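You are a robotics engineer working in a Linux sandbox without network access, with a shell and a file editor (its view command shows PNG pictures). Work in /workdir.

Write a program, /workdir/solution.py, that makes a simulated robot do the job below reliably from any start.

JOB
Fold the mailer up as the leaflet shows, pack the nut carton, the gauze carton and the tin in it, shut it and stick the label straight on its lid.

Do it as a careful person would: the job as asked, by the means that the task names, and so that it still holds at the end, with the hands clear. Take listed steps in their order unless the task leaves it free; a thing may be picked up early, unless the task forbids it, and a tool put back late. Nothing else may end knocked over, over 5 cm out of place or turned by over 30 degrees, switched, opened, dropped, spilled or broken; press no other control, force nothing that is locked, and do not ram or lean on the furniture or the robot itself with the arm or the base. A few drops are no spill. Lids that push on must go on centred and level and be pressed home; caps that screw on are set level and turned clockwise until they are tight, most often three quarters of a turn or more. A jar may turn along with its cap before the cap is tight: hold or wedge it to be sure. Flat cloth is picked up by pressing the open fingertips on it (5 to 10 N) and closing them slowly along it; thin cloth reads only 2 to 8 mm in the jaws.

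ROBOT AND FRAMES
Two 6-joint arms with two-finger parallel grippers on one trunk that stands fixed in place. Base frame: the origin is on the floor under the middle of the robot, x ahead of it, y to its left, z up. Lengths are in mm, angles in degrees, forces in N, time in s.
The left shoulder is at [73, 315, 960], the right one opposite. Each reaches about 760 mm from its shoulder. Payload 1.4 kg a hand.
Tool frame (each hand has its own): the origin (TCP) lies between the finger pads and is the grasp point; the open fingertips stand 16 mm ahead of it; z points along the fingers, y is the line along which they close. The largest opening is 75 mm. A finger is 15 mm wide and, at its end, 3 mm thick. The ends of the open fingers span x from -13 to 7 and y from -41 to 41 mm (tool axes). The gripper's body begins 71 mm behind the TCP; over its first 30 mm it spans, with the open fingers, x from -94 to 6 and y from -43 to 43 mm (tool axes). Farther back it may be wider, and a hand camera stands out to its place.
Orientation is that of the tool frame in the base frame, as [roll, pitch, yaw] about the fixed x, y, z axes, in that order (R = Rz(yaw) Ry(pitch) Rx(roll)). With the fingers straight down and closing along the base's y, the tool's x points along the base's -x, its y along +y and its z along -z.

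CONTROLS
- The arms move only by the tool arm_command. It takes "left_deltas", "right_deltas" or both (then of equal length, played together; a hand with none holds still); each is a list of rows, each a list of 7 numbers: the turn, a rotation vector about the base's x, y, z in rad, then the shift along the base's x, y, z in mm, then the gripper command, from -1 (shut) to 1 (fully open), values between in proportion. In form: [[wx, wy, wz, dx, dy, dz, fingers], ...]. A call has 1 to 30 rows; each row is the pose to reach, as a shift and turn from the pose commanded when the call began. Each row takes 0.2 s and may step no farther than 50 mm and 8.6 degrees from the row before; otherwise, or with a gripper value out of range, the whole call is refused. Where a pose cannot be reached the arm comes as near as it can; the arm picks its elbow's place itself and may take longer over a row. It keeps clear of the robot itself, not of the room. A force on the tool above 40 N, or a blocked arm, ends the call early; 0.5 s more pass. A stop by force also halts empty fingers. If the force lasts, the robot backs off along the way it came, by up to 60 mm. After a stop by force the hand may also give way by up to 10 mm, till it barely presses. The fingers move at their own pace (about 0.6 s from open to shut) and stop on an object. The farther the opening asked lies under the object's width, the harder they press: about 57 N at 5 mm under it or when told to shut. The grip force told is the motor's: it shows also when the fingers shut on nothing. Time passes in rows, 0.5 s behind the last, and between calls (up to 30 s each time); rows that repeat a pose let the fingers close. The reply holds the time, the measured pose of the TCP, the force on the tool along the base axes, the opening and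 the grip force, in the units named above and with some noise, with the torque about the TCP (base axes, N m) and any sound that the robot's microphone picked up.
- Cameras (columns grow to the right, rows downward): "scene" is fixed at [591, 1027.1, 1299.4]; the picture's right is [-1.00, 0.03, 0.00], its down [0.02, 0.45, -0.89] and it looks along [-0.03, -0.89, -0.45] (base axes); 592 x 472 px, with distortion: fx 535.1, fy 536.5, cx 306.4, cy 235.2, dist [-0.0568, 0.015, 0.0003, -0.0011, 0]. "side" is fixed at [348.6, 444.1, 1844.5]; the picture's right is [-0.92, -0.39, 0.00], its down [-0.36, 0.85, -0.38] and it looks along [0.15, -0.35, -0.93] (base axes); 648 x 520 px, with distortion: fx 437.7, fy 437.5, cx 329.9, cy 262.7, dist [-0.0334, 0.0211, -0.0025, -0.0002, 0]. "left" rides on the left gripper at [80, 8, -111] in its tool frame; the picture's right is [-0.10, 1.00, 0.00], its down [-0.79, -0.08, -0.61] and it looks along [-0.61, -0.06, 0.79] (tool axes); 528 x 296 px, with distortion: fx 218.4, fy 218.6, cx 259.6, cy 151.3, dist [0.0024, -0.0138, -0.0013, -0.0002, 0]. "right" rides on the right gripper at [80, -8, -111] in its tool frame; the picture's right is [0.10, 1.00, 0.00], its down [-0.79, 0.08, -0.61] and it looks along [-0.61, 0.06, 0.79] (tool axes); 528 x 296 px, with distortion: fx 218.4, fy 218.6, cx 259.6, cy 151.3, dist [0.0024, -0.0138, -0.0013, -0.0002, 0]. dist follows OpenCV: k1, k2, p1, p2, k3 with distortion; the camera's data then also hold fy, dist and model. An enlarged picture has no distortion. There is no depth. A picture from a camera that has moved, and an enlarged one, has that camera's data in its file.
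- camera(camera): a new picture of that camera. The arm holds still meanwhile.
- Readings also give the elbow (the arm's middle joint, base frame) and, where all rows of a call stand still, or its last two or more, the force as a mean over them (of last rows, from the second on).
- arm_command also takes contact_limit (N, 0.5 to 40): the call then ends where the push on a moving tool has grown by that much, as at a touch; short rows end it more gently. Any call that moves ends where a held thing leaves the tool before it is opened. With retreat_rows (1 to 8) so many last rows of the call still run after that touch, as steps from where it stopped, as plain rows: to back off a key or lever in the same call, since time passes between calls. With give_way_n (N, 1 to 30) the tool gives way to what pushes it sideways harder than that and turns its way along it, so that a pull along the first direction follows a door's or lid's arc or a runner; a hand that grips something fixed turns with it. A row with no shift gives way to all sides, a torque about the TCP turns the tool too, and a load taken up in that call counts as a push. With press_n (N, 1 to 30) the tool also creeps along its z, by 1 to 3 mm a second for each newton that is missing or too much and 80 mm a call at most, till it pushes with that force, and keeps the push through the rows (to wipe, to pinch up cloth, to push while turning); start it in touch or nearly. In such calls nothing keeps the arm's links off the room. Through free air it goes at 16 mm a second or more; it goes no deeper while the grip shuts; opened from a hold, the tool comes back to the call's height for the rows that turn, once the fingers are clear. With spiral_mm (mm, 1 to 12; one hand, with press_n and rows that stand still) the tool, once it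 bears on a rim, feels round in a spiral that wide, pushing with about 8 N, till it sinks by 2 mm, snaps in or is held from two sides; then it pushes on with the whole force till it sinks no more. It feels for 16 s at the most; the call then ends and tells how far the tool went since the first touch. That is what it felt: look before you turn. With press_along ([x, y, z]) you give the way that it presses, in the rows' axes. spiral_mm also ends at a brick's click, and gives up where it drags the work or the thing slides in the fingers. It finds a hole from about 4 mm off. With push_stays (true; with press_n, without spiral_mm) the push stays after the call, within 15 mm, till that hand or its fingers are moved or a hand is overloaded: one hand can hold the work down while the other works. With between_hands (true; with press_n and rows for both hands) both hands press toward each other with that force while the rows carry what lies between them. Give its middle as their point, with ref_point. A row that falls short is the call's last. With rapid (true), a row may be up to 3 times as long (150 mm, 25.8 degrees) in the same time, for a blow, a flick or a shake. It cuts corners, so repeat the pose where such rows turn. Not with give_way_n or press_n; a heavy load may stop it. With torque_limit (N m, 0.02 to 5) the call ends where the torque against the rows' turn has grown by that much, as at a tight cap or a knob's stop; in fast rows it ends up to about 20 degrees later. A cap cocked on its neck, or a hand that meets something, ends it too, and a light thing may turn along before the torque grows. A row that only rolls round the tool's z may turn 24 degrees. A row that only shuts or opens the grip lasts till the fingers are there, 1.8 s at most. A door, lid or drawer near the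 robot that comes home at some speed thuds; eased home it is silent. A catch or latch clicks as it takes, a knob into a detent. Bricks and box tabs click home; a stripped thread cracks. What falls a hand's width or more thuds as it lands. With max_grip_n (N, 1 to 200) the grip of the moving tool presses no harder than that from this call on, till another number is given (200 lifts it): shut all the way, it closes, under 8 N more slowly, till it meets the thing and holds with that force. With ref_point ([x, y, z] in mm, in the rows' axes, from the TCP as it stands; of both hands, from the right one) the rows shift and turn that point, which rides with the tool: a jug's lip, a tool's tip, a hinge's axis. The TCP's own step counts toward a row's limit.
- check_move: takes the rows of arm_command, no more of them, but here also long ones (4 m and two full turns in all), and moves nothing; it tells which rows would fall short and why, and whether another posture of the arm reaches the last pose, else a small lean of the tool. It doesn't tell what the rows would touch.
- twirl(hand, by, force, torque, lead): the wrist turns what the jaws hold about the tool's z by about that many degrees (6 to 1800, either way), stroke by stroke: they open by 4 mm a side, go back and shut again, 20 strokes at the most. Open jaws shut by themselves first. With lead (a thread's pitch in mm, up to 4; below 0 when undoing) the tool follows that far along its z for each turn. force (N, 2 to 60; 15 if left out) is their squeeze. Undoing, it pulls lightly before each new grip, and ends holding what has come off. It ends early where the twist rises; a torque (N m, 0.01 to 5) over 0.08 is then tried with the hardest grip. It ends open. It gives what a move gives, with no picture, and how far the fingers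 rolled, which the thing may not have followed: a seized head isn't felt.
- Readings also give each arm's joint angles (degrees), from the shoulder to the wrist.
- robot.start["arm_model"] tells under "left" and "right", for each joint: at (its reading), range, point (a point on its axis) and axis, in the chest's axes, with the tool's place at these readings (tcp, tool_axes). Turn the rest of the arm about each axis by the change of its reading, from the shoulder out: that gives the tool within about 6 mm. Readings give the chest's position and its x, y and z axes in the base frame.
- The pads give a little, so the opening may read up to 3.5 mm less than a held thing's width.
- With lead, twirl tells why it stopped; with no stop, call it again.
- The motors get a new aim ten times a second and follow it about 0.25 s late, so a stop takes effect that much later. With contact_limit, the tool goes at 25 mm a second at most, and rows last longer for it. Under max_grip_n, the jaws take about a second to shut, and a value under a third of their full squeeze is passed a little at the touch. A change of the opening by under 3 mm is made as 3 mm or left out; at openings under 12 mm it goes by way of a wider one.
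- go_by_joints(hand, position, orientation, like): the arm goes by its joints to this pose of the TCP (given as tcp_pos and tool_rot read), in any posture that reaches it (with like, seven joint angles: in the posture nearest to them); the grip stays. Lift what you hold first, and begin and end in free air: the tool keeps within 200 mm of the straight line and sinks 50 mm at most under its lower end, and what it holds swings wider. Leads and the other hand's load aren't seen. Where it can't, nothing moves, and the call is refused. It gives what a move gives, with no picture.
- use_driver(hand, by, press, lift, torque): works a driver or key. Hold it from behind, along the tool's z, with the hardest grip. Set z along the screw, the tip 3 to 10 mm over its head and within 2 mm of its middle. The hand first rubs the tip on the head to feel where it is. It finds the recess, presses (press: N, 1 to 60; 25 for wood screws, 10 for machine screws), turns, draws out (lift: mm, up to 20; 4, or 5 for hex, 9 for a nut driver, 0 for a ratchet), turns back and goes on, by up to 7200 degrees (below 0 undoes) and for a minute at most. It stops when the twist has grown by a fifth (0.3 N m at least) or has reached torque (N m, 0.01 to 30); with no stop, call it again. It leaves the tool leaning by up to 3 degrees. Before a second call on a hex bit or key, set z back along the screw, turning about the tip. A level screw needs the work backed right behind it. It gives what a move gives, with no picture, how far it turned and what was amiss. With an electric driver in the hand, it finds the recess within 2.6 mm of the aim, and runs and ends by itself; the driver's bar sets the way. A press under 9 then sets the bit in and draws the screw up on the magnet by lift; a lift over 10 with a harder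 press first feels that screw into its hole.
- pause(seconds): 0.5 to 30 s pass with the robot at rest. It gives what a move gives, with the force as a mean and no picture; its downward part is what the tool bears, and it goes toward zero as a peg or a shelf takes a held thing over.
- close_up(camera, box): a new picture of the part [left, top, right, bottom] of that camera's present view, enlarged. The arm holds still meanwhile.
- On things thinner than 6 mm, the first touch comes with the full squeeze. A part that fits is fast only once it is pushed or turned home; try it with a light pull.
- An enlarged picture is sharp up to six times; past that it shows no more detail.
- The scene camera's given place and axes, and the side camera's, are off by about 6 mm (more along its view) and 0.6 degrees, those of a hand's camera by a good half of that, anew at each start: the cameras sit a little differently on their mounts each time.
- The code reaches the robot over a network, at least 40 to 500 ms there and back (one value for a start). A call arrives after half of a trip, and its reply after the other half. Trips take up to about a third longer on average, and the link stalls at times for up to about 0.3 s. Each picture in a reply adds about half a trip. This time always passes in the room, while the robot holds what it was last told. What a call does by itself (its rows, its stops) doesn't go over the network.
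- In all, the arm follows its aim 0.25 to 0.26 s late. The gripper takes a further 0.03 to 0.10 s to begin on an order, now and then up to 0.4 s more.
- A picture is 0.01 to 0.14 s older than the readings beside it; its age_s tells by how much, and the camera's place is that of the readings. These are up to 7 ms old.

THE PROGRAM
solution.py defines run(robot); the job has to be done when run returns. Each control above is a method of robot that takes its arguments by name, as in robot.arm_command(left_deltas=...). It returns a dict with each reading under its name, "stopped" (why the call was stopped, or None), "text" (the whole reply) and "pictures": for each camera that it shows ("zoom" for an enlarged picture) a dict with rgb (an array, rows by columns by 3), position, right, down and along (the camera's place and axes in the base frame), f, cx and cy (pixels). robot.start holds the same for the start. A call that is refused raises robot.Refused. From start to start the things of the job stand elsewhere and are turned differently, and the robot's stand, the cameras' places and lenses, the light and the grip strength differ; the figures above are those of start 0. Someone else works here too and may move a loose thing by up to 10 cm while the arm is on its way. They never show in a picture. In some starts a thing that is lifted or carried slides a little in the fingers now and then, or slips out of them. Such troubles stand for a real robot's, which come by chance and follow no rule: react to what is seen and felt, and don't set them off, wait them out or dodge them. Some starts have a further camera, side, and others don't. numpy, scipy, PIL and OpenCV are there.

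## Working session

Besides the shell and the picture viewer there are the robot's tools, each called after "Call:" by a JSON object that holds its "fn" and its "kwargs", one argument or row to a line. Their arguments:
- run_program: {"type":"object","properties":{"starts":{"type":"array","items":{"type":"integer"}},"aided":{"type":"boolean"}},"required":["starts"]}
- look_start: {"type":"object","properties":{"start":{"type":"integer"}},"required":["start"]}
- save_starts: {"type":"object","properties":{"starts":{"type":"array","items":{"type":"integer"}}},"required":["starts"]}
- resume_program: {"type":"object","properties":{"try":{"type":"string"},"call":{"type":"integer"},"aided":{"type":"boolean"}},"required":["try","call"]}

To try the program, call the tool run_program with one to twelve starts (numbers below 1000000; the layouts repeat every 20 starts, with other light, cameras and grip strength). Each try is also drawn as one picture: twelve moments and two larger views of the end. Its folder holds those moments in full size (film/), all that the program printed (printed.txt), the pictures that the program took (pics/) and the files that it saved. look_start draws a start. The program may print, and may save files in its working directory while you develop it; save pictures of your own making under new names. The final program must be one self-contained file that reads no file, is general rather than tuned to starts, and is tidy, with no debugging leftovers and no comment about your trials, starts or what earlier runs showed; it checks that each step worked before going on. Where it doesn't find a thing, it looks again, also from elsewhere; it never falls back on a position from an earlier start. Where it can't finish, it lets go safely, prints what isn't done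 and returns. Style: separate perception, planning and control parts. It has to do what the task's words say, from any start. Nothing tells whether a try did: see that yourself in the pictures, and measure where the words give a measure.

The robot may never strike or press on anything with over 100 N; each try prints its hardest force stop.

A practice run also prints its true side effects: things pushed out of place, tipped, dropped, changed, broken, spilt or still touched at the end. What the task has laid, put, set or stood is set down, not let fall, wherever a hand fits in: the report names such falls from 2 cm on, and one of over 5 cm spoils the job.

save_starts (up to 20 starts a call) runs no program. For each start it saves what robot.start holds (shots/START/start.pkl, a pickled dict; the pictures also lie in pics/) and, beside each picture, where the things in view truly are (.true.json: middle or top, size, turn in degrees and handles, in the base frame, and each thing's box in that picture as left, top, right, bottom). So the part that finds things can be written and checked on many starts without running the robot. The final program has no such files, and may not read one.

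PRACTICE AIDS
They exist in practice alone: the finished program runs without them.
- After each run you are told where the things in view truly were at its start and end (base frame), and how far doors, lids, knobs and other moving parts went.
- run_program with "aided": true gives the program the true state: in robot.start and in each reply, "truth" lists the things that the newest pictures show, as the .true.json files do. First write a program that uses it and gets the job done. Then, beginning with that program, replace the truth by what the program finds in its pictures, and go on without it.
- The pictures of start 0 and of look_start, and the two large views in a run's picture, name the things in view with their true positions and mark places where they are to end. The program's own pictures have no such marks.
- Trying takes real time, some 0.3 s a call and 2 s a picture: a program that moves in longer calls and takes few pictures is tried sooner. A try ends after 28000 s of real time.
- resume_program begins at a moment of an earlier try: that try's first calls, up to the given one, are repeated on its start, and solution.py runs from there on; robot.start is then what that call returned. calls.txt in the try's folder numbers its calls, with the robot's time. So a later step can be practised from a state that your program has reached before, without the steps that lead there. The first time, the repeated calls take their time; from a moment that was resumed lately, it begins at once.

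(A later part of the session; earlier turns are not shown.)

Call:
{"fn": "resume_program", "kwargs": {
  "try": "086_start35",
  "call": 613,
  "aided": true
}}

```text
start 35: the program ran to its end; ended at 1842 s after 163 calls; force stops 0; side effects: none; picture: runs/087_start35/film.png
truly, at the start (base frame, mm): mailer middle [458.0, 84.0, 741.0], turned -129.0 degrees; nut carton middle [396.0, 379.0, 758.0], turned -70.0 degrees; mailer inside top [461.0, 81.0, 743.0], turned -129.0 degrees; gauze carton middle [467.0, 404.0, 758.0], turned -70.0 degrees; tin middle [540.0, 431.0, 758.0], turned -70.0 degrees; label middle [460.0, -288.0, 815.0], turned -68.0 degrees; mailer right inner wall middle [330.0, -72.0, 741.0], turned to 0.0 degrees (shut 90.0, open 0.0); mailer right wall top middle [355.0, -42.0, 741.0], turned to 0.0 degrees (shut 90.0, open 0.0); mailer right outer wall middle [379.0, -12.0, 741.0], turned to -0.0 degrees (shut 90.0, open 0.0); mailer right front ear middle [321.0, 56.0, 741.0], turned to -0.0 degrees (shut 90.0, open 0.0); mailer right back ear middle [457.0, -56.0, 741.0], turned to 0.0 degrees (shut 90.0, open 0.0); mailer front wall middle [389.0, 140.0, 741.0], turned to 0.0 degrees (shut 90.0, open 0.0); mailer right lid wing middle [529.0, -108.0, 741.0], turned to 0.0 degrees (shut 90.0, open 0.0); mailer back wall middle [527.0, 27.0, 741.0], turned to -0.0 degrees (shut 90.0, open 0.0); label feeder middle [498.0, -273.0, 777.0], turned -68.0 degrees; order parts board middle [467.0, 404.0, 745.0], turned -70.0 degrees
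truly, at the end (base frame, mm): mailer middle [412.0, 18.0, 741.0], turned -77.0 degrees; nut carton middle [405.0, 50.0, 751.0], turned 13.0 degrees; mailer inside top [416.0, 19.0, 743.0], turned -77.0 degrees; gauze carton middle [447.0, -1.0, 751.0], turned -77.0 degrees; tin middle [400.0, -13.0, 751.0], turned -58.0 degrees; label middle [418.0, 0.0, 812.0], turned -79.0 degrees; mailer lid middle [412.0, 18.0, 810.0], turned to 91.5 degrees (shut 90.0, open 0.0); mailer left wall top middle [392.0, 101.0, 813.0], turned to 81.1 degrees (shut 90.0, open 0.0); mailer left lid wing middle [396.0, 94.0, 784.0], turned to 89.2 degrees (shut 90.0, open 0.0); mailer front wall middle [359.0, 5.0, 777.0], turned to 89.3 degrees (shut 90.0, open 0.0); mailer tuck flap middle [362.0, 6.0, 776.0], turned to 88.1 degrees (shut 90.0, open 0.0); mailer right wall top middle [432.0, -65.0, 813.0], turned to 85.4 degrees (shut 90.0, open 0.0); mailer left inner wall middle [393.0, 97.0, 779.0], turned to 98.2 degrees (shut 90.0, open 0.0); mailer left front ear middle [363.0, 94.0, 776.0], turned to 89.5 degrees (shut 90.0, open 0.0); mailer left outer wall middle [392.0, 104.0, 777.0], turned to 89.7 degrees (shut 90.0, open 0.0); mailer back wall middle [464.0, 30.0, 777.0], turned to 91.0 degrees (shut 90.0, open 0.0)
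truly, parts that move: mailer right inner wall turns from 90 (shut) to 0 (open) degrees: 0 at the start, -5 to 109.3 on the way, 94 at the end; mailer right wall top turns from 90 (shut) to 0 (open) degrees: 0 at the start, -3.6 to 98.4 on the way, 85.4 at the end; mailer right outer wall turns from 90 (shut) to 0 (open) degrees: -0 at the start, -0.1 to 90.4 on the way, 89.6 at the end; mailer right front ear turns from 90 (shut) to 0 (open) degrees: -0 at the start, -21.6 to 154.9 on the way, 89.5 at the end; mailer right back ear turns from 90 (shut) to 0 (open) degrees: 0 at the start, -5.2 to 160 on the way, 89.5 at the end; mailer front wall turns from 90 (shut) to 0 (open) degrees: 0 at the start, -0.6 to 144.4 on the way, 89.3 at the end; mailer right lid wing turns from 90 (shut) to 0 (open) degrees: 0 at the start, 0 to 146.9 on the way, 89.2 at the end; mailer back wall turns from 90 (shut) to 0 (open) degrees: -0 at the start, -0 to 91.1 on the way, 91 at the end
```

```bash
cd /workdir && cut -c1-260 runs/087_start35/log.txt; ls runs/087_start35
```

```text
== shut_lid 2427s cpu 2s
   near 0.52/188
   near 0.51/136
grip 2.3 l[-19. -54. 38.5] e[0.8 -0.1 0.5] F[-2. -2. 1.] M[-7. 9. 1.] 2 0
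   moved nut carton [388.0, 58.0, 753.0] [400.0, 50.0, 753.0] 4.0 13.0
carried l[-1.4 -39.8 40.3] e[3.3 5.8 5.4] F[-3. -2. -1.] M[2. 25. 3.] 10 1
set l[0.2 -38.5 37.4] e[1.6 4.5 2.3] F[0. 1. 13.] M[4. 27. 2.] 10 0 tR=81
look36 fit 0.57 1s [401.   9. -78.] | [-1.  1.] 1
   near 0.50/243
   near 0.53/75
grip 2.1 l[1.1 58.9 201.4] e[-0. -0.6 -1.5] F[-3. -3. 0.] M[-6. 10. 1.] 1 0 tR=86 iR=94 lid=-1 wL=87
look37 fit 0.60 3s [400.   8. -78.] lid=10 tuck=51 | [-0.  2.] 0 ERR tR=82/86
   near 0.63/68
lid l[14.7 -1.8 143.4] e[-0.3 -5.7 -2.2] F[2. 5. 1.] M[-6. 10. 1.] 2 0 wR=89 tuck=51 lid=37 B=91
lid l[13.8 -36.2 85.8] e[1.1 -1.8 1.2] F[-1. -0. 3.] M[-6. 10. 1.] 2 0 lid=81 wL=89
peak l[13.7 -36.3 85.2] e[1.2 -1.7 1.8] F[-0. 1. 3.] M[-6. 10. 1.] 2 0
look38 fit 0.49 5s [400.   8. -78.] lid=52 | [-0.  2.] 0 ERR tR=82/86
   near 0.52/223
over l[20.6 -40.2 76.6] e[-0.6 -0.6 -1.4] F[-4. -4. 0.] r[81.4 18.3 69. ] e[-1. 1.9 5. ] F[1. 1. 12.] M[-6. 10. 1.] 2 0 tuck=120 lid=34 B=88
dip l[20.4 -38. 59.1] e[-0.4 -2.4 -2.3] F[-0. -1. 2.] r[81.4 18.3 69. ] e[-1. 1.9 5. ] F[1. 2. 12.] M[-6. 10. 1.] 2 0 tuck=123 lid=44
touch l[22.5 -33.7 60.8] e[-2.5 -6.8 -3.9] F[-1. -1. 3.] r[56.4 19. 127.2] e[-1.4 -11.8 -8.4] F[1. 7. 1.] M[-6. 16. 1.] 3 0 tuck=122
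b0 l[21.4 -34.4 59.7] e[-1.4 -6.1 -2.9] F[0. 0. 1.] r[57. 4.2 115.3] e[-2. -0.9 -0.6] F[2. 5. 1.] M[-6. 14. 1.] 2 0 tuck=126 lid=54
b0 l[21.3 -35.1 59.5] e[-1.3 -5.3 -2.6] F[0. -1. 2.] r[56.9 2.6 113. ] e[-2. -2.9 -2.7] F[1. 6. 3.] M[-6. 14. 1.] 2 0 lid=56
b5 l[20.6 -39.9 63.4] e[-0.6 -3.9 -2.7] F[3. 1. -1.] r[57.7 -0.1 108.6] e[-2.8 -3.2 -3.1] F[2. 6. 2.] M[-6. 14. 1.] 2 0 tuck=122 lid=60
b10 l[21.1 -44.9 67.5] e[-1.1 -2.2 -3.1] F[3. 0. -1.] r[56.7 -3.5 102.3] e[-1.9 -2.5 -1.7] F[1. 2. 5.] M[-6. 14. 1.] 2 0 tuck=117 lid=65
b20 l[22.7 -55.1 73.2] e[-2.7 1.5 -1.2] F[1. 1. -2.] r[57.1 -9.8 88. ] e[-2.3 0.1 3. ] F[1. 0. 2.] M[-6. 14. 1.] 2 0 tuck=100 lid=77 B=90
b40 l[20.3 -67.7 86.7] e[-0.3 1. 0.3] F[-1. -0. -2.] r[57.6 -12.2 75.2] e[-2.7 -0.7 1.3] F[-1. 1. 3.] M[-6. 14. 1.] 2 0 tuck=93 lid=87
look39 fit 0.61 4s [404.   9. -77.] F=91 lid=87 tuck=88 wL=86 | [-0.  1.] 0
   near 0.56/172
look40 fit 0.60 4s [404.   9. -77.] lid=92 tuck=85 wL=82 | [-0.  1.] 0 ERR wL=82/89
== stick_label 2828s cpu 22s
   located label [-5.4 -5.8  0. ] -1
   near 0.64/113
   label [2.5 3. ] -2.0 0.64
look41 fit 0.60 0s [404.  10. -78.] wL=76 | [-0.  1.] 1 ERR wL=76/89
   shows peeled label (array([18.6,  1.5]), -4) 0.69
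   near 0.59/169
pressing l[12.3 -22.6 68.7] e[2.7 0.6 2.3] F[0. -0. 9.] M[-6. 10. 1.] 1 0 lid=92 tuck=88
   near 0.46/45
pressing l[13.6 32. 70.5] e[1.4 2. 0.5] F[2. 2. 12.] M[-6. 10. 1.] 1 0
   near 0.58/153
pressing l[13.9 5.7 69.6] e[1.1 0.3 1.4] F[2. 1. 12.] M[-6. 10. 1.] 1 0
look42 fit 0.59 0s [404.  10. -78.] | [-0.  1.] 1 ERR wL=76/89
   shows peeled label (array([18.,  2.]), -3) 0.63
   things [('gau', [27.0, 30.0, 11.0], 1), ('tin', [29.0, -18.0, 11.0], 20), ('nut', [-31.0, 0.0, 11.0], -89), ('lab', [20.0, 2.0, 72.0], -1)]
calls.txt
ck_stick_label_1704.6.pkl
film
film.png
log.txt
mont0.jpg
mont1.jpg
pics
printed.txt
solution.py
views.pkl
```

View /workdir/runs/087_start35/mont0.jpg

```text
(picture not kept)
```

```bash
cd /workdir && cat > /tmp/a.py <<'EOF'
exec(open('/tmp/sub.py').read())
put('job','tuck_in','''    def tuck_in(self, hand):
        """One hand leads the tuck flap behind the front wall, and draws out as the other hand presses the lid down."""
        rig, world, other = self.rig, self.world, OTHER[hand]
        work = self.plan(hand, tucking(world, hand))
        self.approach(hand, work[0])
        rig.move({hand: work[1:]}, speed=5)
        rig.wait(10)
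        self.trace('dipped', hand)
        world.expect('lid', 44)
        world.expect('tuck', 120)
        self.holding = {hand: 'flap'}
        rig.move({other: [rig.tool(other), frame(p=(0, 15 * SIDE[other], 25)) @ rig.tool(other)]}, speed=8)
        press = self.plan(other, closing(world, other, (55 * SIDE[hand], 190), list(DRAWN_OUT), 2.5))
        self.travel(other, press[0])
        out = [Goal(work[-1].pose @ frame(p=-back * UP), 0, work[-1].push * max(0, 1 - back / 20)) for back in DRAWN_OUT.values()]
        for goals in zip(out, press[1:]):
            rig.move({hand: goals[:1], other: goals[1:]}, speed=3)
            self.trace('down', other)
        rig.move({hand: [out[-1].pose @ frame(p=-20 * UP)], other: press[-2:]}, speed=8)
        self.holding.clear()
        world.expect('lid', 84)
        world.expect('tuck', 94)
''')
EOF
python3 /tmp/a.py; sed -i 's/^FLAP_STATES = .*/&\nDRAWN_OUT = {44: 0, 49: 0, 54: 0, 59: 5, 64: 10, 73: 20, 86: 40}/' src/job.py; cat fake_more.py | cut -c1-220; cat fk.sh; cat lg.sh; cat mk.sh
```

```text
Hands.check_grip=lambda *a:None
DevJob.see=lambda *a:1
S.likeness=lambda *a,**k:np.ones((2,2))
DevRig.keep=lambda *a,**k:None
_find=S.find_thing
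def ft(views,name,plane,reach,least=1):
    if reach>500: return _find(views,name,plane,reach)
    if reach==130: return JOB.true_pose(name)
    return plane
S.find_thing=ft
_go=DevJob.go
def go(s,*a): globals()['JOB']=s;_go(s,*a)
DevJob.go=go
DevJob.trace=lambda s,t,h:t.startswith('FAIL') and print(t)
def ac(s): s.sounds+=['click']*2
DevRig.after_call=ac
_op=Rig.opening
Rig.opening=lambda s,h:3 if JOB.holding.get(h) in ('front','back') and _op(s,h)<1 else _op(s,h)
#!/bin/bash
cd /workdir; OMP_NUM_THREADS=1 python3 fake.py $1 2>&1 | grep -v '^ *[~^]' | awk '/^  File/{f=$0;getline;l=$0;next} {if(l!=""){print f;print l;l=""} print}'
#!/bin/bash
# lg.sh run_start [from-pattern] [to-pattern]
sed -n "/${2:-.}/,/${3:-ZZZZ}/p" /workdir/runs/$1*/log.txt | grep -v 'why\|gap \|near\|^front\|^back\|^wing\|^lower\|^lid' | sed -E 's/ ERR (t|i|fe|be)[LR]=[0-9]+\/(8[0-9]|9[0-9])//g' | cut -c1-170
#!/bin/bash
# usage: mk.sh [run_dir checkpoint] < experiment   -> solution.py ; prints the call number to resume from
cd /workdir
cat src/geo.py src/model.py src/world.py $(ls src/see.py src/plan.py 2>/dev/null) src/ctl.py $(ls src/job.py 2>/dev/null) src/dev.py > lib.py
cp lib.py solution.py
if [ -n "$1" ]; then python3 - "$1" "$2" <<'PY'
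import sys,glob,zlib,base64
d=glob.glob(f'runs/{sys.argv[1]}*')[0]
f=sorted(glob.glob(f'{d}/ck_{sys.argv[2]}_*.pkl'))[0];t=float(f.split('_')[-1][:-4])
L=[l.split() for l in open(d+'/calls.txt') if 'pause' in l]
print('resume',d.split('/')[1],'call',min(L,key=lambda l:abs(float(l[1])-t))[:2],t)
open('solution.py','a').write(f"\nCK='{base64.b64encode(zlib.compress(open(f,'rb').read())).decode()}'\n")
PY
fi
cat >> solution.py
```

```bash
cd /workdir && cat > /tmp/a.py <<'EOF'
exec(open('/tmp/sub.py').read())
sub('job','for goals in zip(out, press[1:]):','for goals in zip(out[:1] + out, press[1:]):')
EOF
python3 /tmp/a.py
python3 - <<'EOF'
s=open('/workdir/fake_more.py').read()
s=s.replace("    return plane\n","    if reach==90: return plane@frame(p=(*(BERTHS[name][1] if name in BERTHS else LABEL_SPOT[:2]),0))\n    return plane\n")
open('/workdir/fake_more.py','w').write(s)
EOF
./mk.sh < /tmp/full.py; (time timeout 500 ./fk.sh 31 | cut -c1-160 | grep -v '^look\|moved' | tail -30)
```

```text
== survey 0s cpu 0s
leaflet 750.0
== centre_blank 6s cpu 7s
== raise_long_walls 7s cpu 8s
== build_left_side 19s cpu 20s
== build_right_side 24s cpu 24s
== pack_items 26s cpu 27s
   located gauze carton [0. 0. 0.] 0
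   located tin [0. 0. 0.] 0
   located nut carton [0. 0. 0.] 0
   things [('gau', [-310.0, 91.0, 18.0], -48), ('tin', [-368.0, 39.0, 18.0], -48), ('nut', [-254.0, 141.0, 18.0], -48), ('lab', [440.0, -53.0, 75.0], -28)]
== fold_wings 28s cpu 29s
== shut_lid 30s cpu 30s
== stick_label 32s cpu 32s
   located label [0. 0. 0.] 0
   things [('gau', [-237.0, 117.0, 18.0], -59), ('tin', [-304.0, 77.0, 18.0], -59), ('nut', [-173.0, 155.0, 18.0], -59), ('lab', [471.0, -168.0, 75.0], -39)]
calls 462 pics 182 sim 1449 cpu 34
real	0m34.255s
user	0m34.142s
sys	0m0.135s
```

Call:
{"fn": "run_program", "kwargs": {
  "starts": [40,41,42,43,45,46,48,51,54,56,57,58],
  "aided": true
}}

```text
start 40: the program ran to its end; ended at 1571 s after 684 calls; force stops 0; side effects: none; picture: runs/088_start40/film.png
truly, at the start (base frame, mm): mailer middle [549.0, 41.0, 741.0], turned 35.0 degrees; nut carton middle [437.0, 471.0, 758.0], turned -121.0 degrees; mailer inside top [546.0, 45.0, 743.0], turned 35.0 degrees; gauze carton middle [502.0, 433.0, 758.0], turned -121.0 degrees; tin middle [568.0, 392.0, 758.0], turned -121.0 degrees; label middle [517.0, -347.0, 815.0], turned -104.0 degrees; label feeder middle [557.0, -357.0, 777.0], turned -104.0 degrees; order parts board middle [502.0, 433.0, 745.0], turned -121.0 degrees; mailer left inner wall middle [384.0, -75.0, 741.0], turned to 0.0 degrees (shut 90.0, open 0.0); mailer tuck flap middle [398.0, 255.0, 741.0], turned to -0.0 degrees (shut 90.0, open 0.0); mailer left wall top middle [416.0, -53.0, 741.0], turned to 0.0 degrees (shut 90.0, open 0.0); mailer left front ear middle [510.0, -93.0, 741.0], turned to -0.0 degrees (shut 90.0, open 0.0)
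truly, at the end (base frame, mm): mailer middle [407.0, 81.0, 741.0], turned -60.0 degrees; nut carton middle [437.0, 471.0, 758.0], turned -121.0 degrees; mailer inside top [411.0, 83.0, 743.0], turned -60.0 degrees; gauze carton middle [451.0, 63.0, 751.0], turned -62.0 degrees; tin middle [380.0, 42.0, 767.0], turned -59.0 degrees; label middle [517.0, -347.0, 815.0], turned -104.0 degrees; mailer tuck flap middle [453.0, 108.0, 949.0], turned to 0.2 degrees (shut 90.0, open 0.0); mailer lid middle [454.0, 109.0, 865.0], turned to 0.0 degrees (shut 90.0, open 0.0); mailer right lid wing middle [506.0, 19.0, 864.0], turned to 0.9 degrees (shut 90.0, open 0.0); mailer right wall top middle [450.0, 8.0, 813.0], turned to 80.6 degrees (shut 90.0, open 0.0); mailer left lid wing middle [401.0, 198.0, 864.0], turned to 0.0 degrees (shut 90.0, open 0.0); mailer front wall middle [361.0, 54.0, 777.0], turned to 90.4 degrees (shut 90.0, open 0.0); mailer right inner wall middle [448.0, 11.0, 779.0], turned to 98.7 degrees (shut 90.0, open 0.0); mailer right front ear middle [425.0, -7.0, 775.0], turned to 89.5 degrees (shut 90.0, open 0.0); mailer right outer wall middle [452.0, 5.0, 777.0], turned to 89.7 degrees (shut 90.0, open 0.0); mailer left wall top middle [364.0, 155.0, 813.0], turned to 80.9 degrees (shut 90.0, open 0.0)
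truly, parts that move: mailer left inner wall turns from 90 (shut) to 0 (open) degrees: 0 at the start, -1.8 to 103.3 on the way, 98.5 at the end; mailer tuck flap turns from 90 (shut) to 0 (open) degrees: -0 at the start, -0 to 1.4 on the way, 0.2 at the end; mailer left wall top turns from 90 (shut) to 0 (open) degrees: 0 at the start, -0.6 to 97.2 on the way, 80.9 at the end; mailer left front ear turns from 90 (shut) to 0 (open) degrees: -0 at the start, -18.7 to 154.4 on the way, 89.5 at the end; mailer left back ear turns from 90 (shut) to 0 (open) degrees: 0 at the start, -1.3 to 151.3 on the way, 89.5 at the end; mailer left outer wall turns from 90 (shut) to 0 (open) degrees: -0 at the start, -0 to 90.3 on the way, 89.7 at the end; mailer left lid wing turns from 90 (shut) to 0 (open) degrees: 0 at the start, 0 to 0.1 on the way, 0 at the end; mailer lid turns from 90 (shut) to 0 (open) degrees: -0 at the start, -0 to 13.2 on the way, 0 at the end
EXC Failed('the tin is not packed (the tin is not in the fingers)') pack_items:2587 pack_item:2579 until:2372

start 41: the program ran to its end; ended at 1896 s after 788 calls; force stops 0; side effects: pk label is still touched; picture: runs/088_start41/film.png
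truly, at the start (base frame, mm): mailer middle [404.0, -60.0, 741.0], turned -97.0 degrees; nut carton middle [609.0, 330.0, 758.0], turned 74.0 degrees; mailer inside top [408.0, -60.0, 743.0], turned -97.0 degrees; gauze carton middle [537.0, 351.0, 758.0], turned 74.0 degrees; tin middle [462.0, 372.0, 758.0], turned 74.0 degrees; label middle [484.0, -321.0, 815.0], turned -72.0 degrees; mailer right inner wall middle [379.0, -259.0, 741.0], turned to 0.0 degrees (shut 90.0, open 0.0); mailer right wall top middle [384.0, -221.0, 741.0], turned to 0.0 degrees (shut 90.0, open 0.0); label feeder middle [523.0, -309.0, 777.0], turned -72.0 degrees; mailer right outer wall middle [388.0, -183.0, 741.0], turned to -0.0 degrees (shut 90.0, open 0.0); mailer right front ear middle [303.0, -157.0, 741.0], turned to -0.0 degrees (shut 90.0, open 0.0); mailer right back ear middle [478.0, -179.0, 741.0], turned to 0.0 degrees (shut 90.0, open 0.0); order parts board middle [537.0, 351.0, 745.0], turned 74.0 degrees; mailer right lid wing middle [567.0, -184.0, 741.0], turned to 0.0 degrees (shut 90.0, open 0.0); mailer front wall middle [315.0, -49.0, 741.0], turned to 0.0 degrees (shut 90.0, open 0.0)
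truly, at the end (base frame, mm): mailer middle [400.0, 12.0, 741.0], turned -77.0 degrees; nut carton middle [392.0, 41.0, 751.0], turned 12.0 degrees; mailer inside top [404.0, 13.0, 743.0], turned -77.0 degrees; gauze carton middle [436.0, -7.0, 751.0], turned 103.0 degrees; tin middle [391.0, -20.0, 751.0], turned 87.0 degrees; label middle [409.0, -19.0, 898.0], turned -43.0 degrees; mailer lid middle [401.0, 12.0, 812.0], turned to 89.7 degrees (shut 90.0, open 0.0); mailer right wall top middle [420.0, -71.0, 813.0], turned to 83.2 degrees (shut 90.0, open 0.0); mailer right lid wing middle [419.0, -63.0, 786.0], turned to 89.2 degrees (shut 90.0, open 0.0); mailer right inner wall middle [419.0, -67.0, 778.0], turned to 96.1 degrees (shut 90.0, open 0.0); mailer right outer wall middle [420.0, -74.0, 777.0], turned to 89.6 degrees (shut 90.0, open 0.0); mailer tuck flap middle [350.0, 0.0, 779.0], turned to 89.9 degrees (shut 90.0, open 0.0); mailer right front ear middle [390.0, -78.0, 776.0], turned to 89.5 degrees (shut 90.0, open 0.0); mailer right back ear middle [448.0, -64.0, 775.0], turned to 89.5 degrees (shut 90.0, open 0.0); mailer front wall middle [347.0, 0.0, 777.0], turned to 89.3 degrees (shut 90.0, open 0.0); mailer left wall top middle [381.0, 95.0, 813.0], turned to 81.0 degrees (shut 90.0, open 0.0)
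truly, parts that move: mailer right inner wall turns from 90 (shut) to 0 (open) degrees: 0 at the start, -3.2 to 99.4 on the way, 96.1 at the end; mailer right wall top turns from 90 (shut) to 0 (open) degrees: 0 at the start, -1.9 to 98 on the way, 83.2 at the end; mailer right outer wall turns from 90 (shut) to 0 (open) degrees: -0 at the start, -0 to 90.4 on the way, 89.6 at the end; mailer right front ear turns from 90 (shut) to 0 (open) degrees: -0 at the start, -23.2 to 157.5 on the way, 89.5 at the end; mailer right back ear turns from 90 (shut) to 0 (open) degrees: 0 at the start, -4.7 to 149 on the way, 89.5 at the end; mailer right lid wing turns from 90 (shut) to 0 (open) degrees: 0 at the start, 0 to 145.2 on the way, 89.2 at the end; mailer front wall turns from 90 (shut) to 0 (open) degrees: 0 at the start, -0.4 to 145 on the way, 89.3 at the end; mailer left front ear turns from 90 (shut) to 0 (open) degrees: -0 at the start, -23.2 to 159.6 on the way, 89.5 at the end
EXC Failed('the label is not on the lid (the label is not to be seen)') stick_label:2623 until:2372

start 42: the program ran to its end; ended at 1119 s after 390 calls; force stops 0; side effects: parcel front is still touched; picture: runs/088_start42/film.png
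truly, at the start (base frame, mm): mailer middle [486.0, 130.0, 741.0], turned -148.0 degrees; nut carton middle [454.0, 446.0, 758.0], turned 98.0 degrees; mailer inside top [488.0, 127.0, 743.0], turned -148.0 degrees; gauze carton middle [380.0, 435.0, 758.0], turned 98.0 degrees; tin middle [303.0, 424.0, 758.0], turned 98.0 degrees; label middle [459.0, -263.0, 815.0], turned -83.0 degrees; order parts board middle [380.0, 435.0, 745.0], turned 98.0 degrees; label feeder middle [499.0, -258.0, 777.0], turned -83.0 degrees; mailer right front ear middle [347.0, 148.0, 741.0], turned to -0.0 degrees (shut 90.0, open 0.0); mailer front wall middle [439.0, 206.0, 741.0], turned to 0.0 degrees (shut 90.0, open 0.0); mailer left front ear middle [532.0, 262.0, 741.0], turned to -0.0 degrees (shut 90.0, open 0.0); mailer right outer wall middle [381.0, 65.0, 741.0], turned to -0.0 degrees (shut 90.0, open 0.0); mailer right wall top middle [347.0, 44.0, 741.0], turned to 0.0 degrees (shut 90.0, open 0.0); mailer right inner wall middle [315.0, 24.0, 741.0], turned to 0.0 degrees (shut 90.0, open 0.0); mailer right lid wing middle [491.0, -75.0, 741.0], turned to 0.0 degrees (shut 90.0, open 0.0); mailer left outer wall middle [591.0, 195.0, 741.0], turned to -0.0 degrees (shut 90.0, open 0.0)
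truly, at the end (base frame, mm): mailer middle [390.0, 148.0, 742.0], turned -91.0 degrees; nut carton middle [454.0, 446.0, 758.0], turned 98.0 degrees; mailer inside top [394.0, 148.0, 743.0], turned -91.0 degrees; gauze carton middle [380.0, 435.0, 758.0], turned 98.0 degrees; tin middle [303.0, 424.0, 758.0], turned 98.0 degrees; label middle [459.0, -263.0, 815.0], turned -83.0 degrees; mailer front wall middle [336.0, 149.0, 777.0], turned to 89.5 degrees (shut 90.0, open 0.0); mailer left front ear middle [361.0, 234.0, 776.0], turned to 89.5 degrees (shut 90.0, open 0.0); mailer left inner wall middle [392.0, 229.0, 779.0], turned to 98.3 degrees (shut 90.0, open 0.0); mailer left wall top middle [392.0, 233.0, 813.0], turned to 81.1 degrees (shut 90.0, open 0.0); mailer left outer wall middle [392.0, 236.0, 777.0], turned to 89.7 degrees (shut 90.0, open 0.0); mailer left back ear middle [422.0, 232.0, 776.0], turned to 89.5 degrees (shut 90.0, open 0.0); mailer back wall middle [444.0, 147.0, 777.0], turned to 89.8 degrees (shut 90.0, open 0.0); mailer lid middle [444.0, 147.0, 865.0], turned to 0.8 degrees (shut 90.0, open 0.0); mailer left lid wing middle [446.0, 250.0, 864.0], turned to -0.0 degrees (shut 90.0, open 0.0); mailer right front ear middle [328.0, 41.0, 776.0], turned to -13.0 degrees (shut 90.0, open 0.0)
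truly, parts that move: mailer right front ear turns from 90 (shut) to 0 (open) degrees: -0 at the start, -27.9 to 0.1 on the way, -13 at the end; mailer front wall turns from 90 (shut) to 0 (open) degrees: 0 at the start, -0.2 to 147 on the way, 89.5 at the end; mailer left front ear turns from 90 (shut) to 0 (open) degrees: -0 at the start, -27.9 to 154.4 on the way, 89.5 at the end; mailer right outer wall turns from 90 (shut) to 0 (open) degrees: -0 at the start, -0 to 3.2 on the way, 0.5 at the end; mailer right wall top turns from 90 (shut) to 0 (open) degrees: 0 at the start, -0.3 to 3.7 on the way, 1.1 at the end; mailer right inner wall turns from 90 (shut) to 0 (open) degrees: 0 at the start, -0.2 to 2.8 on the way, 1.1 at the end; mailer right lid wing turns from 90 (shut) to 0 (open) degrees: 0 at the start, 0 to 0.9 on the way, 0.6 at the end; mailer left outer wall turns from 90 (shut) to 0 (open) degrees: -0 at the start, -0 to 90.3 on the way, 89.7 at the end
EXC Failed('the back_earR does not stay folded') build_right_side:2566 build_side:2553 fold_in:2531 until:2372

start 43: the program ran to its end; ended at 1935 s after 782 calls; force stops 0; side effects: none; picture: runs/088_start43/film.png
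truly, at the start (base frame, mm): mailer middle [461.0, -60.0, 741.0], turned 45.0 degrees; nut carton middle [427.0, 252.0, 758.0], turned -97.0 degrees; mailer inside top [458.0, -57.0, 743.0], turned 45.0 degrees; gauze carton middle [501.0, 243.0, 758.0], turned -97.0 degrees; tin middle [578.0, 233.0, 758.0], turned -97.0 degrees; label middle [356.0, -349.0, 815.0], turned -82.0 degrees; mailer left back ear middle [321.0, -74.0, 741.0], turned to 0.0 degrees (shut 90.0, open 0.0); mailer left outer wall middle [373.0, -147.0, 741.0], turned to -0.0 degrees (shut 90.0, open 0.0); mailer left lid wing middle [263.0, -7.0, 741.0], turned to 0.0 degrees (shut 90.0, open 0.0); mailer left wall top middle [345.0, -175.0, 741.0], turned to 0.0 degrees (shut 90.0, open 0.0); mailer back wall middle [398.0, 4.0, 741.0], turned to -0.0 degrees (shut 90.0, open 0.0); mailer left inner wall middle [318.0, -201.0, 741.0], turned to 0.0 degrees (shut 90.0, open 0.0); mailer lid middle [336.0, 66.0, 741.0], turned to -0.0 degrees (shut 90.0, open 0.0); mailer left front ear middle [446.0, -199.0, 741.0], turned to -0.0 degrees (shut 90.0, open 0.0); mailer tuck flap middle [276.0, 126.0, 741.0], turned to -0.0 degrees (shut 90.0, open 0.0); mailer front wall middle [524.0, -123.0, 741.0], turned to 0.0 degrees (shut 90.0, open 0.0)
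truly, at the end (base frame, mm): mailer middle [386.0, 0.0, 741.0], turned -82.0 degrees; nut carton middle [383.0, 32.0, 751.0], turned 8.0 degrees; mailer inside top [390.0, 1.0, 743.0], turned -82.0 degrees; gauze carton middle [417.0, -23.0, 751.0], turned -81.0 degrees; tin middle [371.0, -33.0, 751.0], turned -90.0 degrees; label middle [392.0, -19.0, 812.0], turned -81.0 degrees; mailer lid middle [386.0, 0.0, 810.0], turned to 91.4 degrees (shut 90.0, open 0.0); mailer left wall top middle [374.0, 84.0, 813.0], turned to 80.5 degrees (shut 90.0, open 0.0); mailer left lid wing middle [377.0, 77.0, 784.0], turned to 89.2 degrees (shut 90.0, open 0.0); mailer front wall middle [332.0, -7.0, 777.0], turned to 89.3 degrees (shut 90.0, open 0.0); mailer tuck flap middle [335.0, -7.0, 776.0], turned to 88.2 degrees (shut 90.0, open 0.0); mailer left inner wall middle [375.0, 81.0, 779.0], turned to 98.8 degrees (shut 90.0, open 0.0); mailer right wall top middle [397.0, -84.0, 813.0], turned to 79.8 degrees (shut 90.0, open 0.0); mailer left front ear middle [344.0, 80.0, 776.0], turned to 89.5 degrees (shut 90.0, open 0.0); mailer left outer wall middle [374.0, 88.0, 777.0], turned to 89.7 degrees (shut 90.0, open 0.0); mailer left back ear middle [403.0, 88.0, 775.0], turned to 89.5 degrees (shut 90.0, open 0.0)
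truly, parts that move: mailer left back ear turns from 90 (shut) to 0 (open) degrees: 0 at the start, -1.3 to 149 on the way, 89.5 at the end; mailer left outer wall turns from 90 (shut) to 0 (open) degrees: -0 at the start, -1.1 to 90.3 on the way, 89.7 at the end; mailer left lid wing turns from 90 (shut) to 0 (open) degrees: 0 at the start, 0 to 146.2 on the way, 89.2 at the end; mailer left wall top turns from 90 (shut) to 0 (open) degrees: 0 at the start, -3.3 to 97.7 on the way, 80.5 at the end; mailer back wall turns from 90 (shut) to 0 (open) degrees: -0 at the start, -0 to 91.1 on the way, 91.1 at the end; mailer left inner wall turns from 90 (shut) to 0 (open) degrees: 0 at the start, -4.7 to 110 on the way, 98.8 at the end; mailer lid turns from 90 (shut) to 0 (open) degrees: -0 at the start, -5.4 to 91.5 on the way, 91.4 at the end; mailer left front ear turns from 90 (shut) to 0 (open) degrees: -0 at the start, -21.4 to 157.5 on the way, 89.5 at the end

start 45: the program ran to its end; ended at 1961 s after 791 calls; force stops 1, the hardest at 41 N; side effects: none; picture: runs/088_start45/film.png
truly, at the start (base frame, mm): mailer middle [475.0, 39.0, 741.0], turned -50.0 degrees; nut carton middle [509.0, 353.0, 758.0], turned 71.0 degrees; mailer inside top [478.0, 41.0, 743.0], turned -50.0 degrees; gauze carton middle [438.0, 377.0, 758.0], turned 71.0 degrees; tin middle [364.0, 402.0, 758.0], turned 71.0 degrees; label middle [441.0, -374.0, 815.0], turned -102.0 degrees; label feeder middle [481.0, -382.0, 777.0], turned -102.0 degrees; mailer left inner wall middle [347.0, 193.0, 741.0], turned to 0.0 degrees (shut 90.0, open 0.0); mailer left wall top middle [371.0, 164.0, 741.0], turned to 0.0 degrees (shut 90.0, open 0.0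); mailer left outer wall middle [396.0, 134.0, 741.0], turned to -0.0 degrees (shut 90.0, open 0.0); mailer left back ear middle [473.0, 179.0, 741.0], turned to 0.0 degrees (shut 90.0, open 0.0); order parts board middle [438.0, 377.0, 745.0], turned 71.0 degrees; mailer left front ear middle [338.0, 66.0, 741.0], turned to -0.0 degrees (shut 90.0, open 0.0); mailer left lid wing middle [545.0, 231.0, 741.0], turned to 0.0 degrees (shut 90.0, open 0.0); mailer back wall middle [544.0, 96.0, 741.0], turned to -0.0 degrees (shut 90.0, open 0.0); mailer front wall middle [406.0, -18.0, 741.0], turned to 0.0 degrees (shut 90.0, open 0.0)
truly, at the end (base frame, mm): mailer middle [396.0, 3.0, 741.0], turned -80.0 degrees; nut carton middle [392.0, 34.0, 751.0], turned 10.0 degrees; mailer inside top [400.0, 4.0, 743.0], turned -80.0 degrees; gauze carton middle [429.0, -18.0, 751.0], turned 101.0 degrees; tin middle [382.0, -29.0, 751.0], turned 80.0 degrees; label middle [405.0, -15.0, 813.0], turned -80.0 degrees; mailer left wall top middle [382.0, 87.0, 813.0], turned to 80.4 degrees (shut 90.0, open 0.0); mailer lid middle [397.0, 3.0, 810.0], turned to 91.5 degrees (shut 90.0, open 0.0); mailer left lid wing middle [385.0, 80.0, 784.0], turned to 89.2 degrees (shut 90.0, open 0.0); mailer left inner wall middle [382.0, 83.0, 779.0], turned to 99.0 degrees (shut 90.0, open 0.0); mailer left outer wall middle [381.0, 90.0, 777.0], turned to 89.7 degrees (shut 90.0, open 0.0); mailer left front ear middle [352.0, 82.0, 776.0], turned to 89.5 degrees (shut 90.0, open 0.0); mailer left back ear middle [411.0, 92.0, 775.0], turned to 89.5 degrees (shut 90.0, open 0.0); mailer back wall middle [449.0, 12.0, 777.0], turned to 91.1 degrees (shut 90.0, open 0.0); mailer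 tuck flap middle [346.0, -6.0, 776.0], turned to 88.2 degrees (shut 90.0, open 0.0); mailer front wall middle [343.0, -6.0, 777.0], turned to 89.3 degrees (shut 90.0, open 0.0)
truly, parts that move: mailer left inner wall turns from 90 (shut) to 0 (open) degrees: 0 at the start, -0.8 to 109.9 on the way, 99 at the end; mailer left wall top turns from 90 (shut) to 0 (open) degrees: 0 at the start, 0 to 98 on the way, 80.4 at the end; mailer left outer wall turns from 90 (shut) to 0 (open) degrees: -0 at the start, -0 to 90.3 on the way, 89.7 at the end; mailer left back ear turns from 90 (shut) to 0 (open) degrees: 0 at the start, -1.3 to 163.7 on the way, 89.5 at the end; mailer left front ear turns from 90 (shut) to 0 (open) degrees: -0 at the start, -26.3 to 156.3 on the way, 89.5 at the end; mailer left lid wing turns from 90 (shut) to 0 (open) degrees: 0 at the start, 0 to 146.2 on the way, 89.2 at the end; mailer back wall turns from 90 (shut) to 0 (open) degrees: -0 at the start, -0 to 91.1 on the way, 91.1 at the end; mailer front wall turns from 90 (shut) to 0 (open) degrees: 0 at the start, -0.3 to 146.1 on the way, 89.3 at the end

start 46: the program ran to its end; ended at 917 s after 423 calls; force stops 0; side effects: none; picture: runs/088_start46/film.png
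truly, at the start (base frame, mm): mailer middle [453.0, -60.0, 741.0], turned -71.0 degrees; nut carton middle [453.0, 258.0, 758.0], turned 80.0 degrees; mailer inside top [456.0, -59.0, 743.0], turned -71.0 degrees; gauze carton middle [379.0, 271.0, 758.0], turned 80.0 degrees; tin middle [302.0, 285.0, 758.0], turned 80.0 degrees; label middle [483.0, -370.0, 815.0], turned -104.0 degrees; order parts board middle [379.0, 271.0, 745.0], turned 80.0 degrees; mailer left inner wall middle [388.0, 130.0, 741.0], turned to 0.0 degrees (shut 90.0, open 0.0); mailer left wall top middle [400.0, 94.0, 741.0], turned to 0.0 degrees (shut 90.0, open 0.0); mailer left outer wall middle [413.0, 57.0, 741.0], turned to -0.0 degrees (shut 90.0, open 0.0); mailer left front ear middle [334.0, 15.0, 741.0], turned to -0.0 degrees (shut 90.0, open 0.0); mailer left back ear middle [501.0, 71.0, 741.0], turned to 0.0 degrees (shut 90.0, open 0.0); label feeder middle [523.0, -380.0, 777.0], turned -104.0 degrees; mailer left lid wing middle [587.0, 94.0, 741.0], turned to 0.0 degrees (shut 90.0, open 0.0); mailer right front ear middle [404.0, -192.0, 741.0], turned to -0.0 degrees (shut 90.0, open 0.0); mailer front wall middle [368.0, -89.0, 741.0], turned to 0.0 degrees (shut 90.0, open 0.0)
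truly, at the end (base frame, mm): mailer middle [389.0, -83.0, 741.0], turned -90.0 degrees; nut carton middle [453.0, 258.0, 758.0], turned 80.0 degrees; mailer inside top [393.0, -83.0, 743.0], turned -90.0 degrees; gauze carton middle [379.0, 271.0, 758.0], turned 80.0 degrees; tin middle [302.0, 285.0, 758.0], turned 80.0 degrees; label middle [483.0, -370.0, 815.0], turned -104.0 degrees; mailer right lid wing middle [473.0, -186.0, 861.0], turned to 1.1 degrees (shut 90.0, open 0.0); mailer tuck flap middle [494.0, -83.0, 943.0], turned to 0.7 degrees (shut 90.0, open 0.0); mailer left inner wall middle [389.0, 85.0, 822.0], turned to -0.1 degrees (shut 90.0, open 0.0); mailer right front ear middle [329.0, -192.0, 775.0], turned to -5.9 degrees (shut 90.0, open 0.0); mailer left lid wing middle [473.0, 20.0, 861.0], turned to -0.0 degrees (shut 90.0, open 0.0); mailer left wall top middle [389.0, 58.0, 794.0], turned to 0.4 degrees (shut 90.0, open 0.0); mailer lid middle [474.0, -83.0, 861.0], turned to 0.9 degrees (shut 90.0, open 0.0); mailer right inner wall middle [389.0, -284.0, 744.0], turned to 1.2 degrees (shut 90.0, open 0.0); mailer right wall top middle [389.0, -246.0, 742.0], turned to 1.2 degrees (shut 90.0, open 0.0); mailer right back ear middle [452.0, -192.0, 774.0], turned to -1.2 degrees (shut 90.0, open 0.0)
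truly, parts that move: mailer left inner wall turns from 90 (shut) to 0 (open) degrees: 0 at the start, -2.2 to 7.7 on the way, -0.1 at the end; mailer left wall top turns from 90 (shut) to 0 (open) degrees: 0 at the start, -1 to 8.5 on the way, 0.4 at the end; mailer left outer wall turns from 90 (shut) to 0 (open) degrees: -0 at the start, -0 to 84 on the way, 45.1 at the end; mailer left front ear turns from 90 (shut) to 0 (open) degrees: -0 at the start, -17.2 to 150.3 on the way, 89.6 at the end; mailer left back ear turns from 90 (shut) to 0 (open) degrees: 0 at the start, -1.3 to 166.6 on the way, 96.4 at the end; mailer left lid wing turns from 90 (shut) to 0 (open) degrees: 0 at the start, 0 to 0 on the way, -0 at the end; mailer right front ear turns from 90 (shut) to 0 (open) degrees: -0 at the start, -17.2 to -0 on the way, -5.9 at the end; mailer front wall turns from 90 (shut) to 0 (open) degrees: 0 at the start, 0 to 142.8 on the way, 85.1 at the end
EXC Failed('the side wall does not click home (the back wall is not gripped (no clear pose for the right hand))') build_left_side:2560 build_side:2556 until:2372

start 48: the program ran to its end; ended at 1763 s after 728 calls; force stops 0; side effects: none; picture: runs/088_start48/film.png
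truly, at the start (base frame, mm): mailer middle [471.0, 37.0, 741.0], turned -31.0 degrees; nut carton middle [529.0, 402.0, 758.0], turned 39.0 degrees; mailer inside top [473.0, 41.0, 743.0], turned -31.0 degrees; gauze carton middle [481.0, 460.0, 758.0], turned 39.0 degrees; tin middle [432.0, 520.0, 758.0], turned 39.0 degrees; label middle [523.0, -256.0, 815.0], turned -121.0 degrees; label feeder middle [558.0, -278.0, 777.0], turned -121.0 degrees; order parts board middle [481.0, 460.0, 745.0], turned 39.0 degrees; mailer right front ear middle [520.0, -94.0, 741.0], turned to -0.0 degrees (shut 90.0, open 0.0); mailer front wall middle [426.0, -40.0, 741.0], turned to 0.0 degrees (shut 90.0, open 0.0)
truly, at the end (base frame, mm): mailer middle [405.0, 10.0, 741.0], turned -80.0 degrees; nut carton middle [400.0, 40.0, 751.0], turned 9.0 degrees; mailer inside top [409.0, 11.0, 743.0], turned -80.0 degrees; gauze carton middle [440.0, -12.0, 751.0], turned 100.0 degrees; tin middle [394.0, -22.0, 751.0], turned 50.0 degrees; label middle [410.0, -7.0, 813.0], turned -81.0 degrees; mailer lid middle [406.0, 10.0, 810.0], turned to 91.5 degrees (shut 90.0, open 0.0); mailer left wall top middle [391.0, 94.0, 813.0], turned to 81.0 degrees (shut 90.0, open 0.0); mailer left lid wing middle [394.0, 86.0, 784.0], turned to 89.9 degrees (shut 90.0, open 0.0); mailer left inner wall middle [391.0, 90.0, 779.0], turned to 98.3 degrees (shut 90.0, open 0.0); mailer left outer wall middle [390.0, 97.0, 777.0], turned to 89.7 degrees (shut 90.0, open 0.0); mailer left front ear middle [361.0, 89.0, 776.0], turned to 89.5 degrees (shut 90.0, open 0.0); mailer left back ear middle [420.0, 99.0, 775.0], turned to 89.5 degrees (shut 90.0, open 0.0); mailer back wall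 middle [458.0, 19.0, 777.0], turned to 91.0 degrees (shut 90.0, open 0.0); mailer right wall top middle [420.0, -74.0, 813.0], turned to 86.9 degrees (shut 90.0, open 0.0); mailer tuck flap middle [355.0, 1.0, 776.0], turned to 88.1 degrees (shut 90.0, open 0.0)
truly, parts that move: mailer right front ear turns from 90 (shut) to 0 (open) degrees: -0 at the start, -16.6 to 157.1 on the way, 89.5 at the end; mailer front wall turns from 90 (shut) to 0 (open) degrees: 0 at the start, 0 to 142.5 on the way, 89.3 at the end; mailer left front ear turns from 90 (shut) to 0 (open) degrees: -0 at the start, -16.6 to 155.2 on the way, 89.5 at the end; mailer left wall top turns from 90 (shut) to 0 (open) degrees: -0 at the start, -0 to 95.5 on the way, 81 at the end; mailer left outer wall turns from 90 (shut) to 0 (open) degrees: -0 at the start, -0 to 89.9 on the way, 89.7 at the end; mailer left lid wing turns from 90 (shut) to 0 (open) degrees: 0 at the start, 0 to 151 on the way, 89.9 at the end; mailer left inner wall turns from 90 (shut) to 0 (open) degrees: -0 at the start, -0 to 107 on the way, 98.3 at the end; mailer left back ear turns from 90 (shut) to 0 (open) degrees: 0 at the start, -1.3 to 163.4 on the way, 89.5 at the end

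start 51: the program ran to its end; ended at 1941 s after 735 calls; force stops 0; side effects: none; picture: runs/088_start51/film.png
truly, at the start (base frame, mm): mailer middle [411.0, -93.0, 741.0], turned -149.0 degrees; nut carton middle [540.0, 217.0, 758.0], turned 43.0 degrees; mailer inside top [413.0, -96.0, 743.0], turned -149.0 degrees; gauze carton middle [489.0, 272.0, 758.0], turned 43.0 degrees; tin middle [436.0, 329.0, 758.0], turned 43.0 degrees; label middle [358.0, -480.0, 815.0], turned -117.0 degrees; mailer right back ear middle [363.0, -224.0, 741.0], turned to 0.0 degrees (shut 90.0, open 0.0); mailer right outer wall middle [305.0, -157.0, 741.0], turned to -0.0 degrees (shut 90.0, open 0.0); mailer right wall top middle [271.0, -177.0, 741.0], turned to 0.0 degrees (shut 90.0, open 0.0); mailer back wall middle [457.0, -170.0, 741.0], turned to -0.0 degrees (shut 90.0, open 0.0); mailer right inner wall middle [239.0, -196.0, 741.0], turned to 0.0 degrees (shut 90.0, open 0.0); mailer right lid wing middle [414.0, -298.0, 741.0], turned to 0.0 degrees (shut 90.0, open 0.0); mailer right front ear middle [272.0, -73.0, 741.0], turned to -0.0 degrees (shut 90.0, open 0.0); mailer lid middle [502.0, -245.0, 741.0], turned to -0.0 degrees (shut 90.0, open 0.0); mailer front wall middle [365.0, -16.0, 741.0], turned to 0.0 degrees (shut 90.0, open 0.0); mailer left back ear middle [550.0, -112.0, 741.0], turned to 0.0 degrees (shut 90.0, open 0.0)
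truly, at the end (base frame, mm): mailer middle [414.0, 12.0, 741.0], turned -77.0 degrees; nut carton middle [407.0, 42.0, 751.0], turned 12.0 degrees; gauze carton middle [446.0, -8.0, 751.0], turned 103.0 degrees; tin middle [400.0, -21.0, 751.0], turned 55.0 degrees; label middle [358.0, -480.0, 815.0], turned -117.0 degrees; mailer left wall top middle [395.0, 95.0, 813.0], turned to 80.8 degrees (shut 90.0, open 0.0); mailer right wall top middle [433.0, -71.0, 813.0], turned to 81.6 degrees (shut 90.0, open 0.0); mailer left front ear middle [365.0, 88.0, 776.0], turned to 89.5 degrees (shut 90.0, open 0.0); mailer left lid wing middle [399.0, 88.0, 784.0], turned to 89.2 degrees (shut 90.0, open 0.0); mailer right front ear middle [403.0, -78.0, 776.0], turned to 89.5 degrees (shut 90.0, open 0.0); mailer left outer wall middle [394.0, 98.0, 777.0], turned to 89.7 degrees (shut 90.0, open 0.0); mailer left inner wall middle [396.0, 91.0, 779.0], turned to 98.6 degrees (shut 90.0, open 0.0); mailer right lid wing middle [433.0, -63.0, 784.0], turned to 89.2 degrees (shut 90.0, open 0.0); mailer right outer wall middle [433.0, -75.0, 777.0], turned to 89.7 degrees (shut 90.0, open 0.0); mailer right inner wall middle [432.0, -68.0, 779.0], turned to 97.7 degrees (shut 90.0, open 0.0); mailer left back ear middle [424.0, 101.0, 775.0], turned to 89.5 degrees (shut 90.0, open 0.0)
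truly, parts that move: mailer right back ear turns from 90 (shut) to 0 (open) degrees: 0 at the start, -5.2 to 148.2 on the way, 89.5 at the end; mailer right outer wall turns from 90 (shut) to 0 (open) degrees: -0 at the start, -0 to 90.3 on the way, 89.7 at the end; mailer right wall top turns from 90 (shut) to 0 (open) degrees: 0 at the start, -2.8 to 98.2 on the way, 81.6 at the end; mailer back wall turns from 90 (shut) to 0 (open) degrees: -0 at the start, -0 to 91.1 on the way, 91.1 at the end; mailer right inner wall turns from 90 (shut) to 0 (open) degrees: 0 at the start, -4.3 to 103.9 on the way, 97.7 at the end; mailer right lid wing turns from 90 (shut) to 0 (open) degrees: 0 at the start, 0 to 145.9 on the way, 89.2 at the end; mailer right front ear turns from 90 (shut) to 0 (open) degrees: -0 at the start, -25 to 153.6 on the way, 89.5 at the end; mailer lid turns from 90 (shut) to 0 (open) degrees: -0 at the start, -4.9 to 91.5 on the way, 91.5 at the end
EXC Failed('the lid does not stay shut') shut_lid:2606 until:2372

start 54: the program ran to its end; ended at 1095 s after 453 calls; force stops 0; side effects: parcel lid is still touched; parcel flap is still touched; parcel left dust is still touched; picture: runs/088_start54/film.png
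truly, at the start (base frame, mm): mailer middle [462.0, -72.0, 741.0], turned -140.0 degrees; nut carton middle [370.0, 340.0, 758.0], turned -70.0 degrees; mailer inside top [465.0, -75.0, 743.0], turned -140.0 degrees; gauze carton middle [441.0, 366.0, 758.0], turned -70.0 degrees; tin middle [514.0, 394.0, 758.0], turned -70.0 degrees; label middle [443.0, -372.0, 815.0], turned -105.0 degrees; label feeder middle [482.0, -383.0, 777.0], turned -105.0 degrees; order parts board middle [441.0, 366.0, 745.0], turned -70.0 degrees; mailer right inner wall middle [308.0, -201.0, 741.0], turned to 0.0 degrees (shut 90.0, open 0.0); mailer right wall top middle [338.0, -177.0, 741.0], turned to 0.0 degrees (shut 90.0, open 0.0); mailer right lid wing middle [497.0, -274.0, 741.0], turned to 0.0 degrees (shut 90.0, open 0.0); mailer right back ear middle [436.0, -209.0, 741.0], turned to 0.0 degrees (shut 90.0, open 0.0); mailer right outer wall middle [367.0, -152.0, 741.0], turned to -0.0 degrees (shut 90.0, open 0.0); mailer right front ear middle [322.0, -74.0, 741.0], turned to -0.0 degrees (shut 90.0, open 0.0); mailer lid middle [577.0, -207.0, 741.0], turned to -0.0 degrees (shut 90.0, open 0.0); mailer back wall middle [520.0, -140.0, 741.0], turned to -0.0 degrees (shut 90.0, open 0.0)
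truly, at the end (base frame, mm): mailer middle [401.0, 40.0, 742.0], turned -89.0 degrees; nut carton middle [370.0, 340.0, 758.0], turned -70.0 degrees; mailer inside top [405.0, 40.0, 743.0], turned -89.0 degrees; gauze carton middle [441.0, 366.0, 758.0], turned -70.0 degrees; tin middle [514.0, 394.0, 758.0], turned -70.0 degrees; label middle [443.0, -372.0, 815.0], turned -105.0 degrees; mailer left lid wing middle [445.0, 145.0, 864.0], turned to 0.3 degrees (shut 90.0, open 0.0); mailer tuck flap middle [436.0, 41.0, 948.0], turned to -0.3 degrees (shut 90.0, open 0.0); mailer lid middle [447.0, 41.0, 865.0], turned to 7.1 degrees (shut 90.0, open 0.0); mailer left wall top middle [400.0, 126.0, 813.0], turned to 80.4 degrees (shut 90.0, open 0.0); mailer left back ear middle [429.0, 126.0, 775.0], turned to 89.5 degrees (shut 90.0, open 0.0); mailer left inner wall middle [400.0, 122.0, 779.0], turned to 98.9 degrees (shut 90.0, open 0.0); mailer left outer wall middle [400.0, 129.0, 777.0], turned to 89.7 degrees (shut 90.0, open 0.0); mailer back wall middle [455.0, 41.0, 777.0], turned to 90.7 degrees (shut 90.0, open 0.0); mailer left front ear middle [369.0, 125.0, 776.0], turned to 89.5 degrees (shut 90.0, open 0.0); mailer front wall middle [346.0, 39.0, 777.0], turned to 88.7 degrees (shut 90.0, open 0.0)
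truly, parts that move: mailer right inner wall turns from 90 (shut) to 0 (open) degrees: 0 at the start, -3.1 to 138.5 on the way, 77.7 at the end; mailer right wall top turns from 90 (shut) to 0 (open) degrees: 0 at the start, -1.6 to 70.2 on the way, 38.5 at the end; mailer right lid wing turns from 90 (shut) to 0 (open) degrees: 0 at the start, -5.4 to 1 on the way, -1.4 at the end; mailer right back ear turns from 90 (shut) to 0 (open) degrees: 0 at the start, -4.7 to 152.4 on the way, 89.5 at the end; mailer right outer wall turns from 90 (shut) to 0 (open) degrees: -0 at the start, -0 to 90.4 on the way, 51.7 at the end; mailer right front ear turns from 90 (shut) to 0 (open) degrees: -0 at the start, -21.9 to 150.2 on the way, 89.5 at the end; mailer lid turns from 90 (shut) to 0 (open) degrees: -0 at the start, -0.2 to 15.5 on the way, 7.1 at the end; mailer back wall turns from 90 (shut) to 0 (open) degrees: -0 at the start, -0 to 101.6 on the way, 90.7 at the end
EXC Failed('the side wall does not click home') build_right_side:2566 build_side:2556 until:2372

start 56: the program ran to its end; ended at 1778 s after 738 calls; force stops 0; side effects: none; picture: runs/088_start56/film.png
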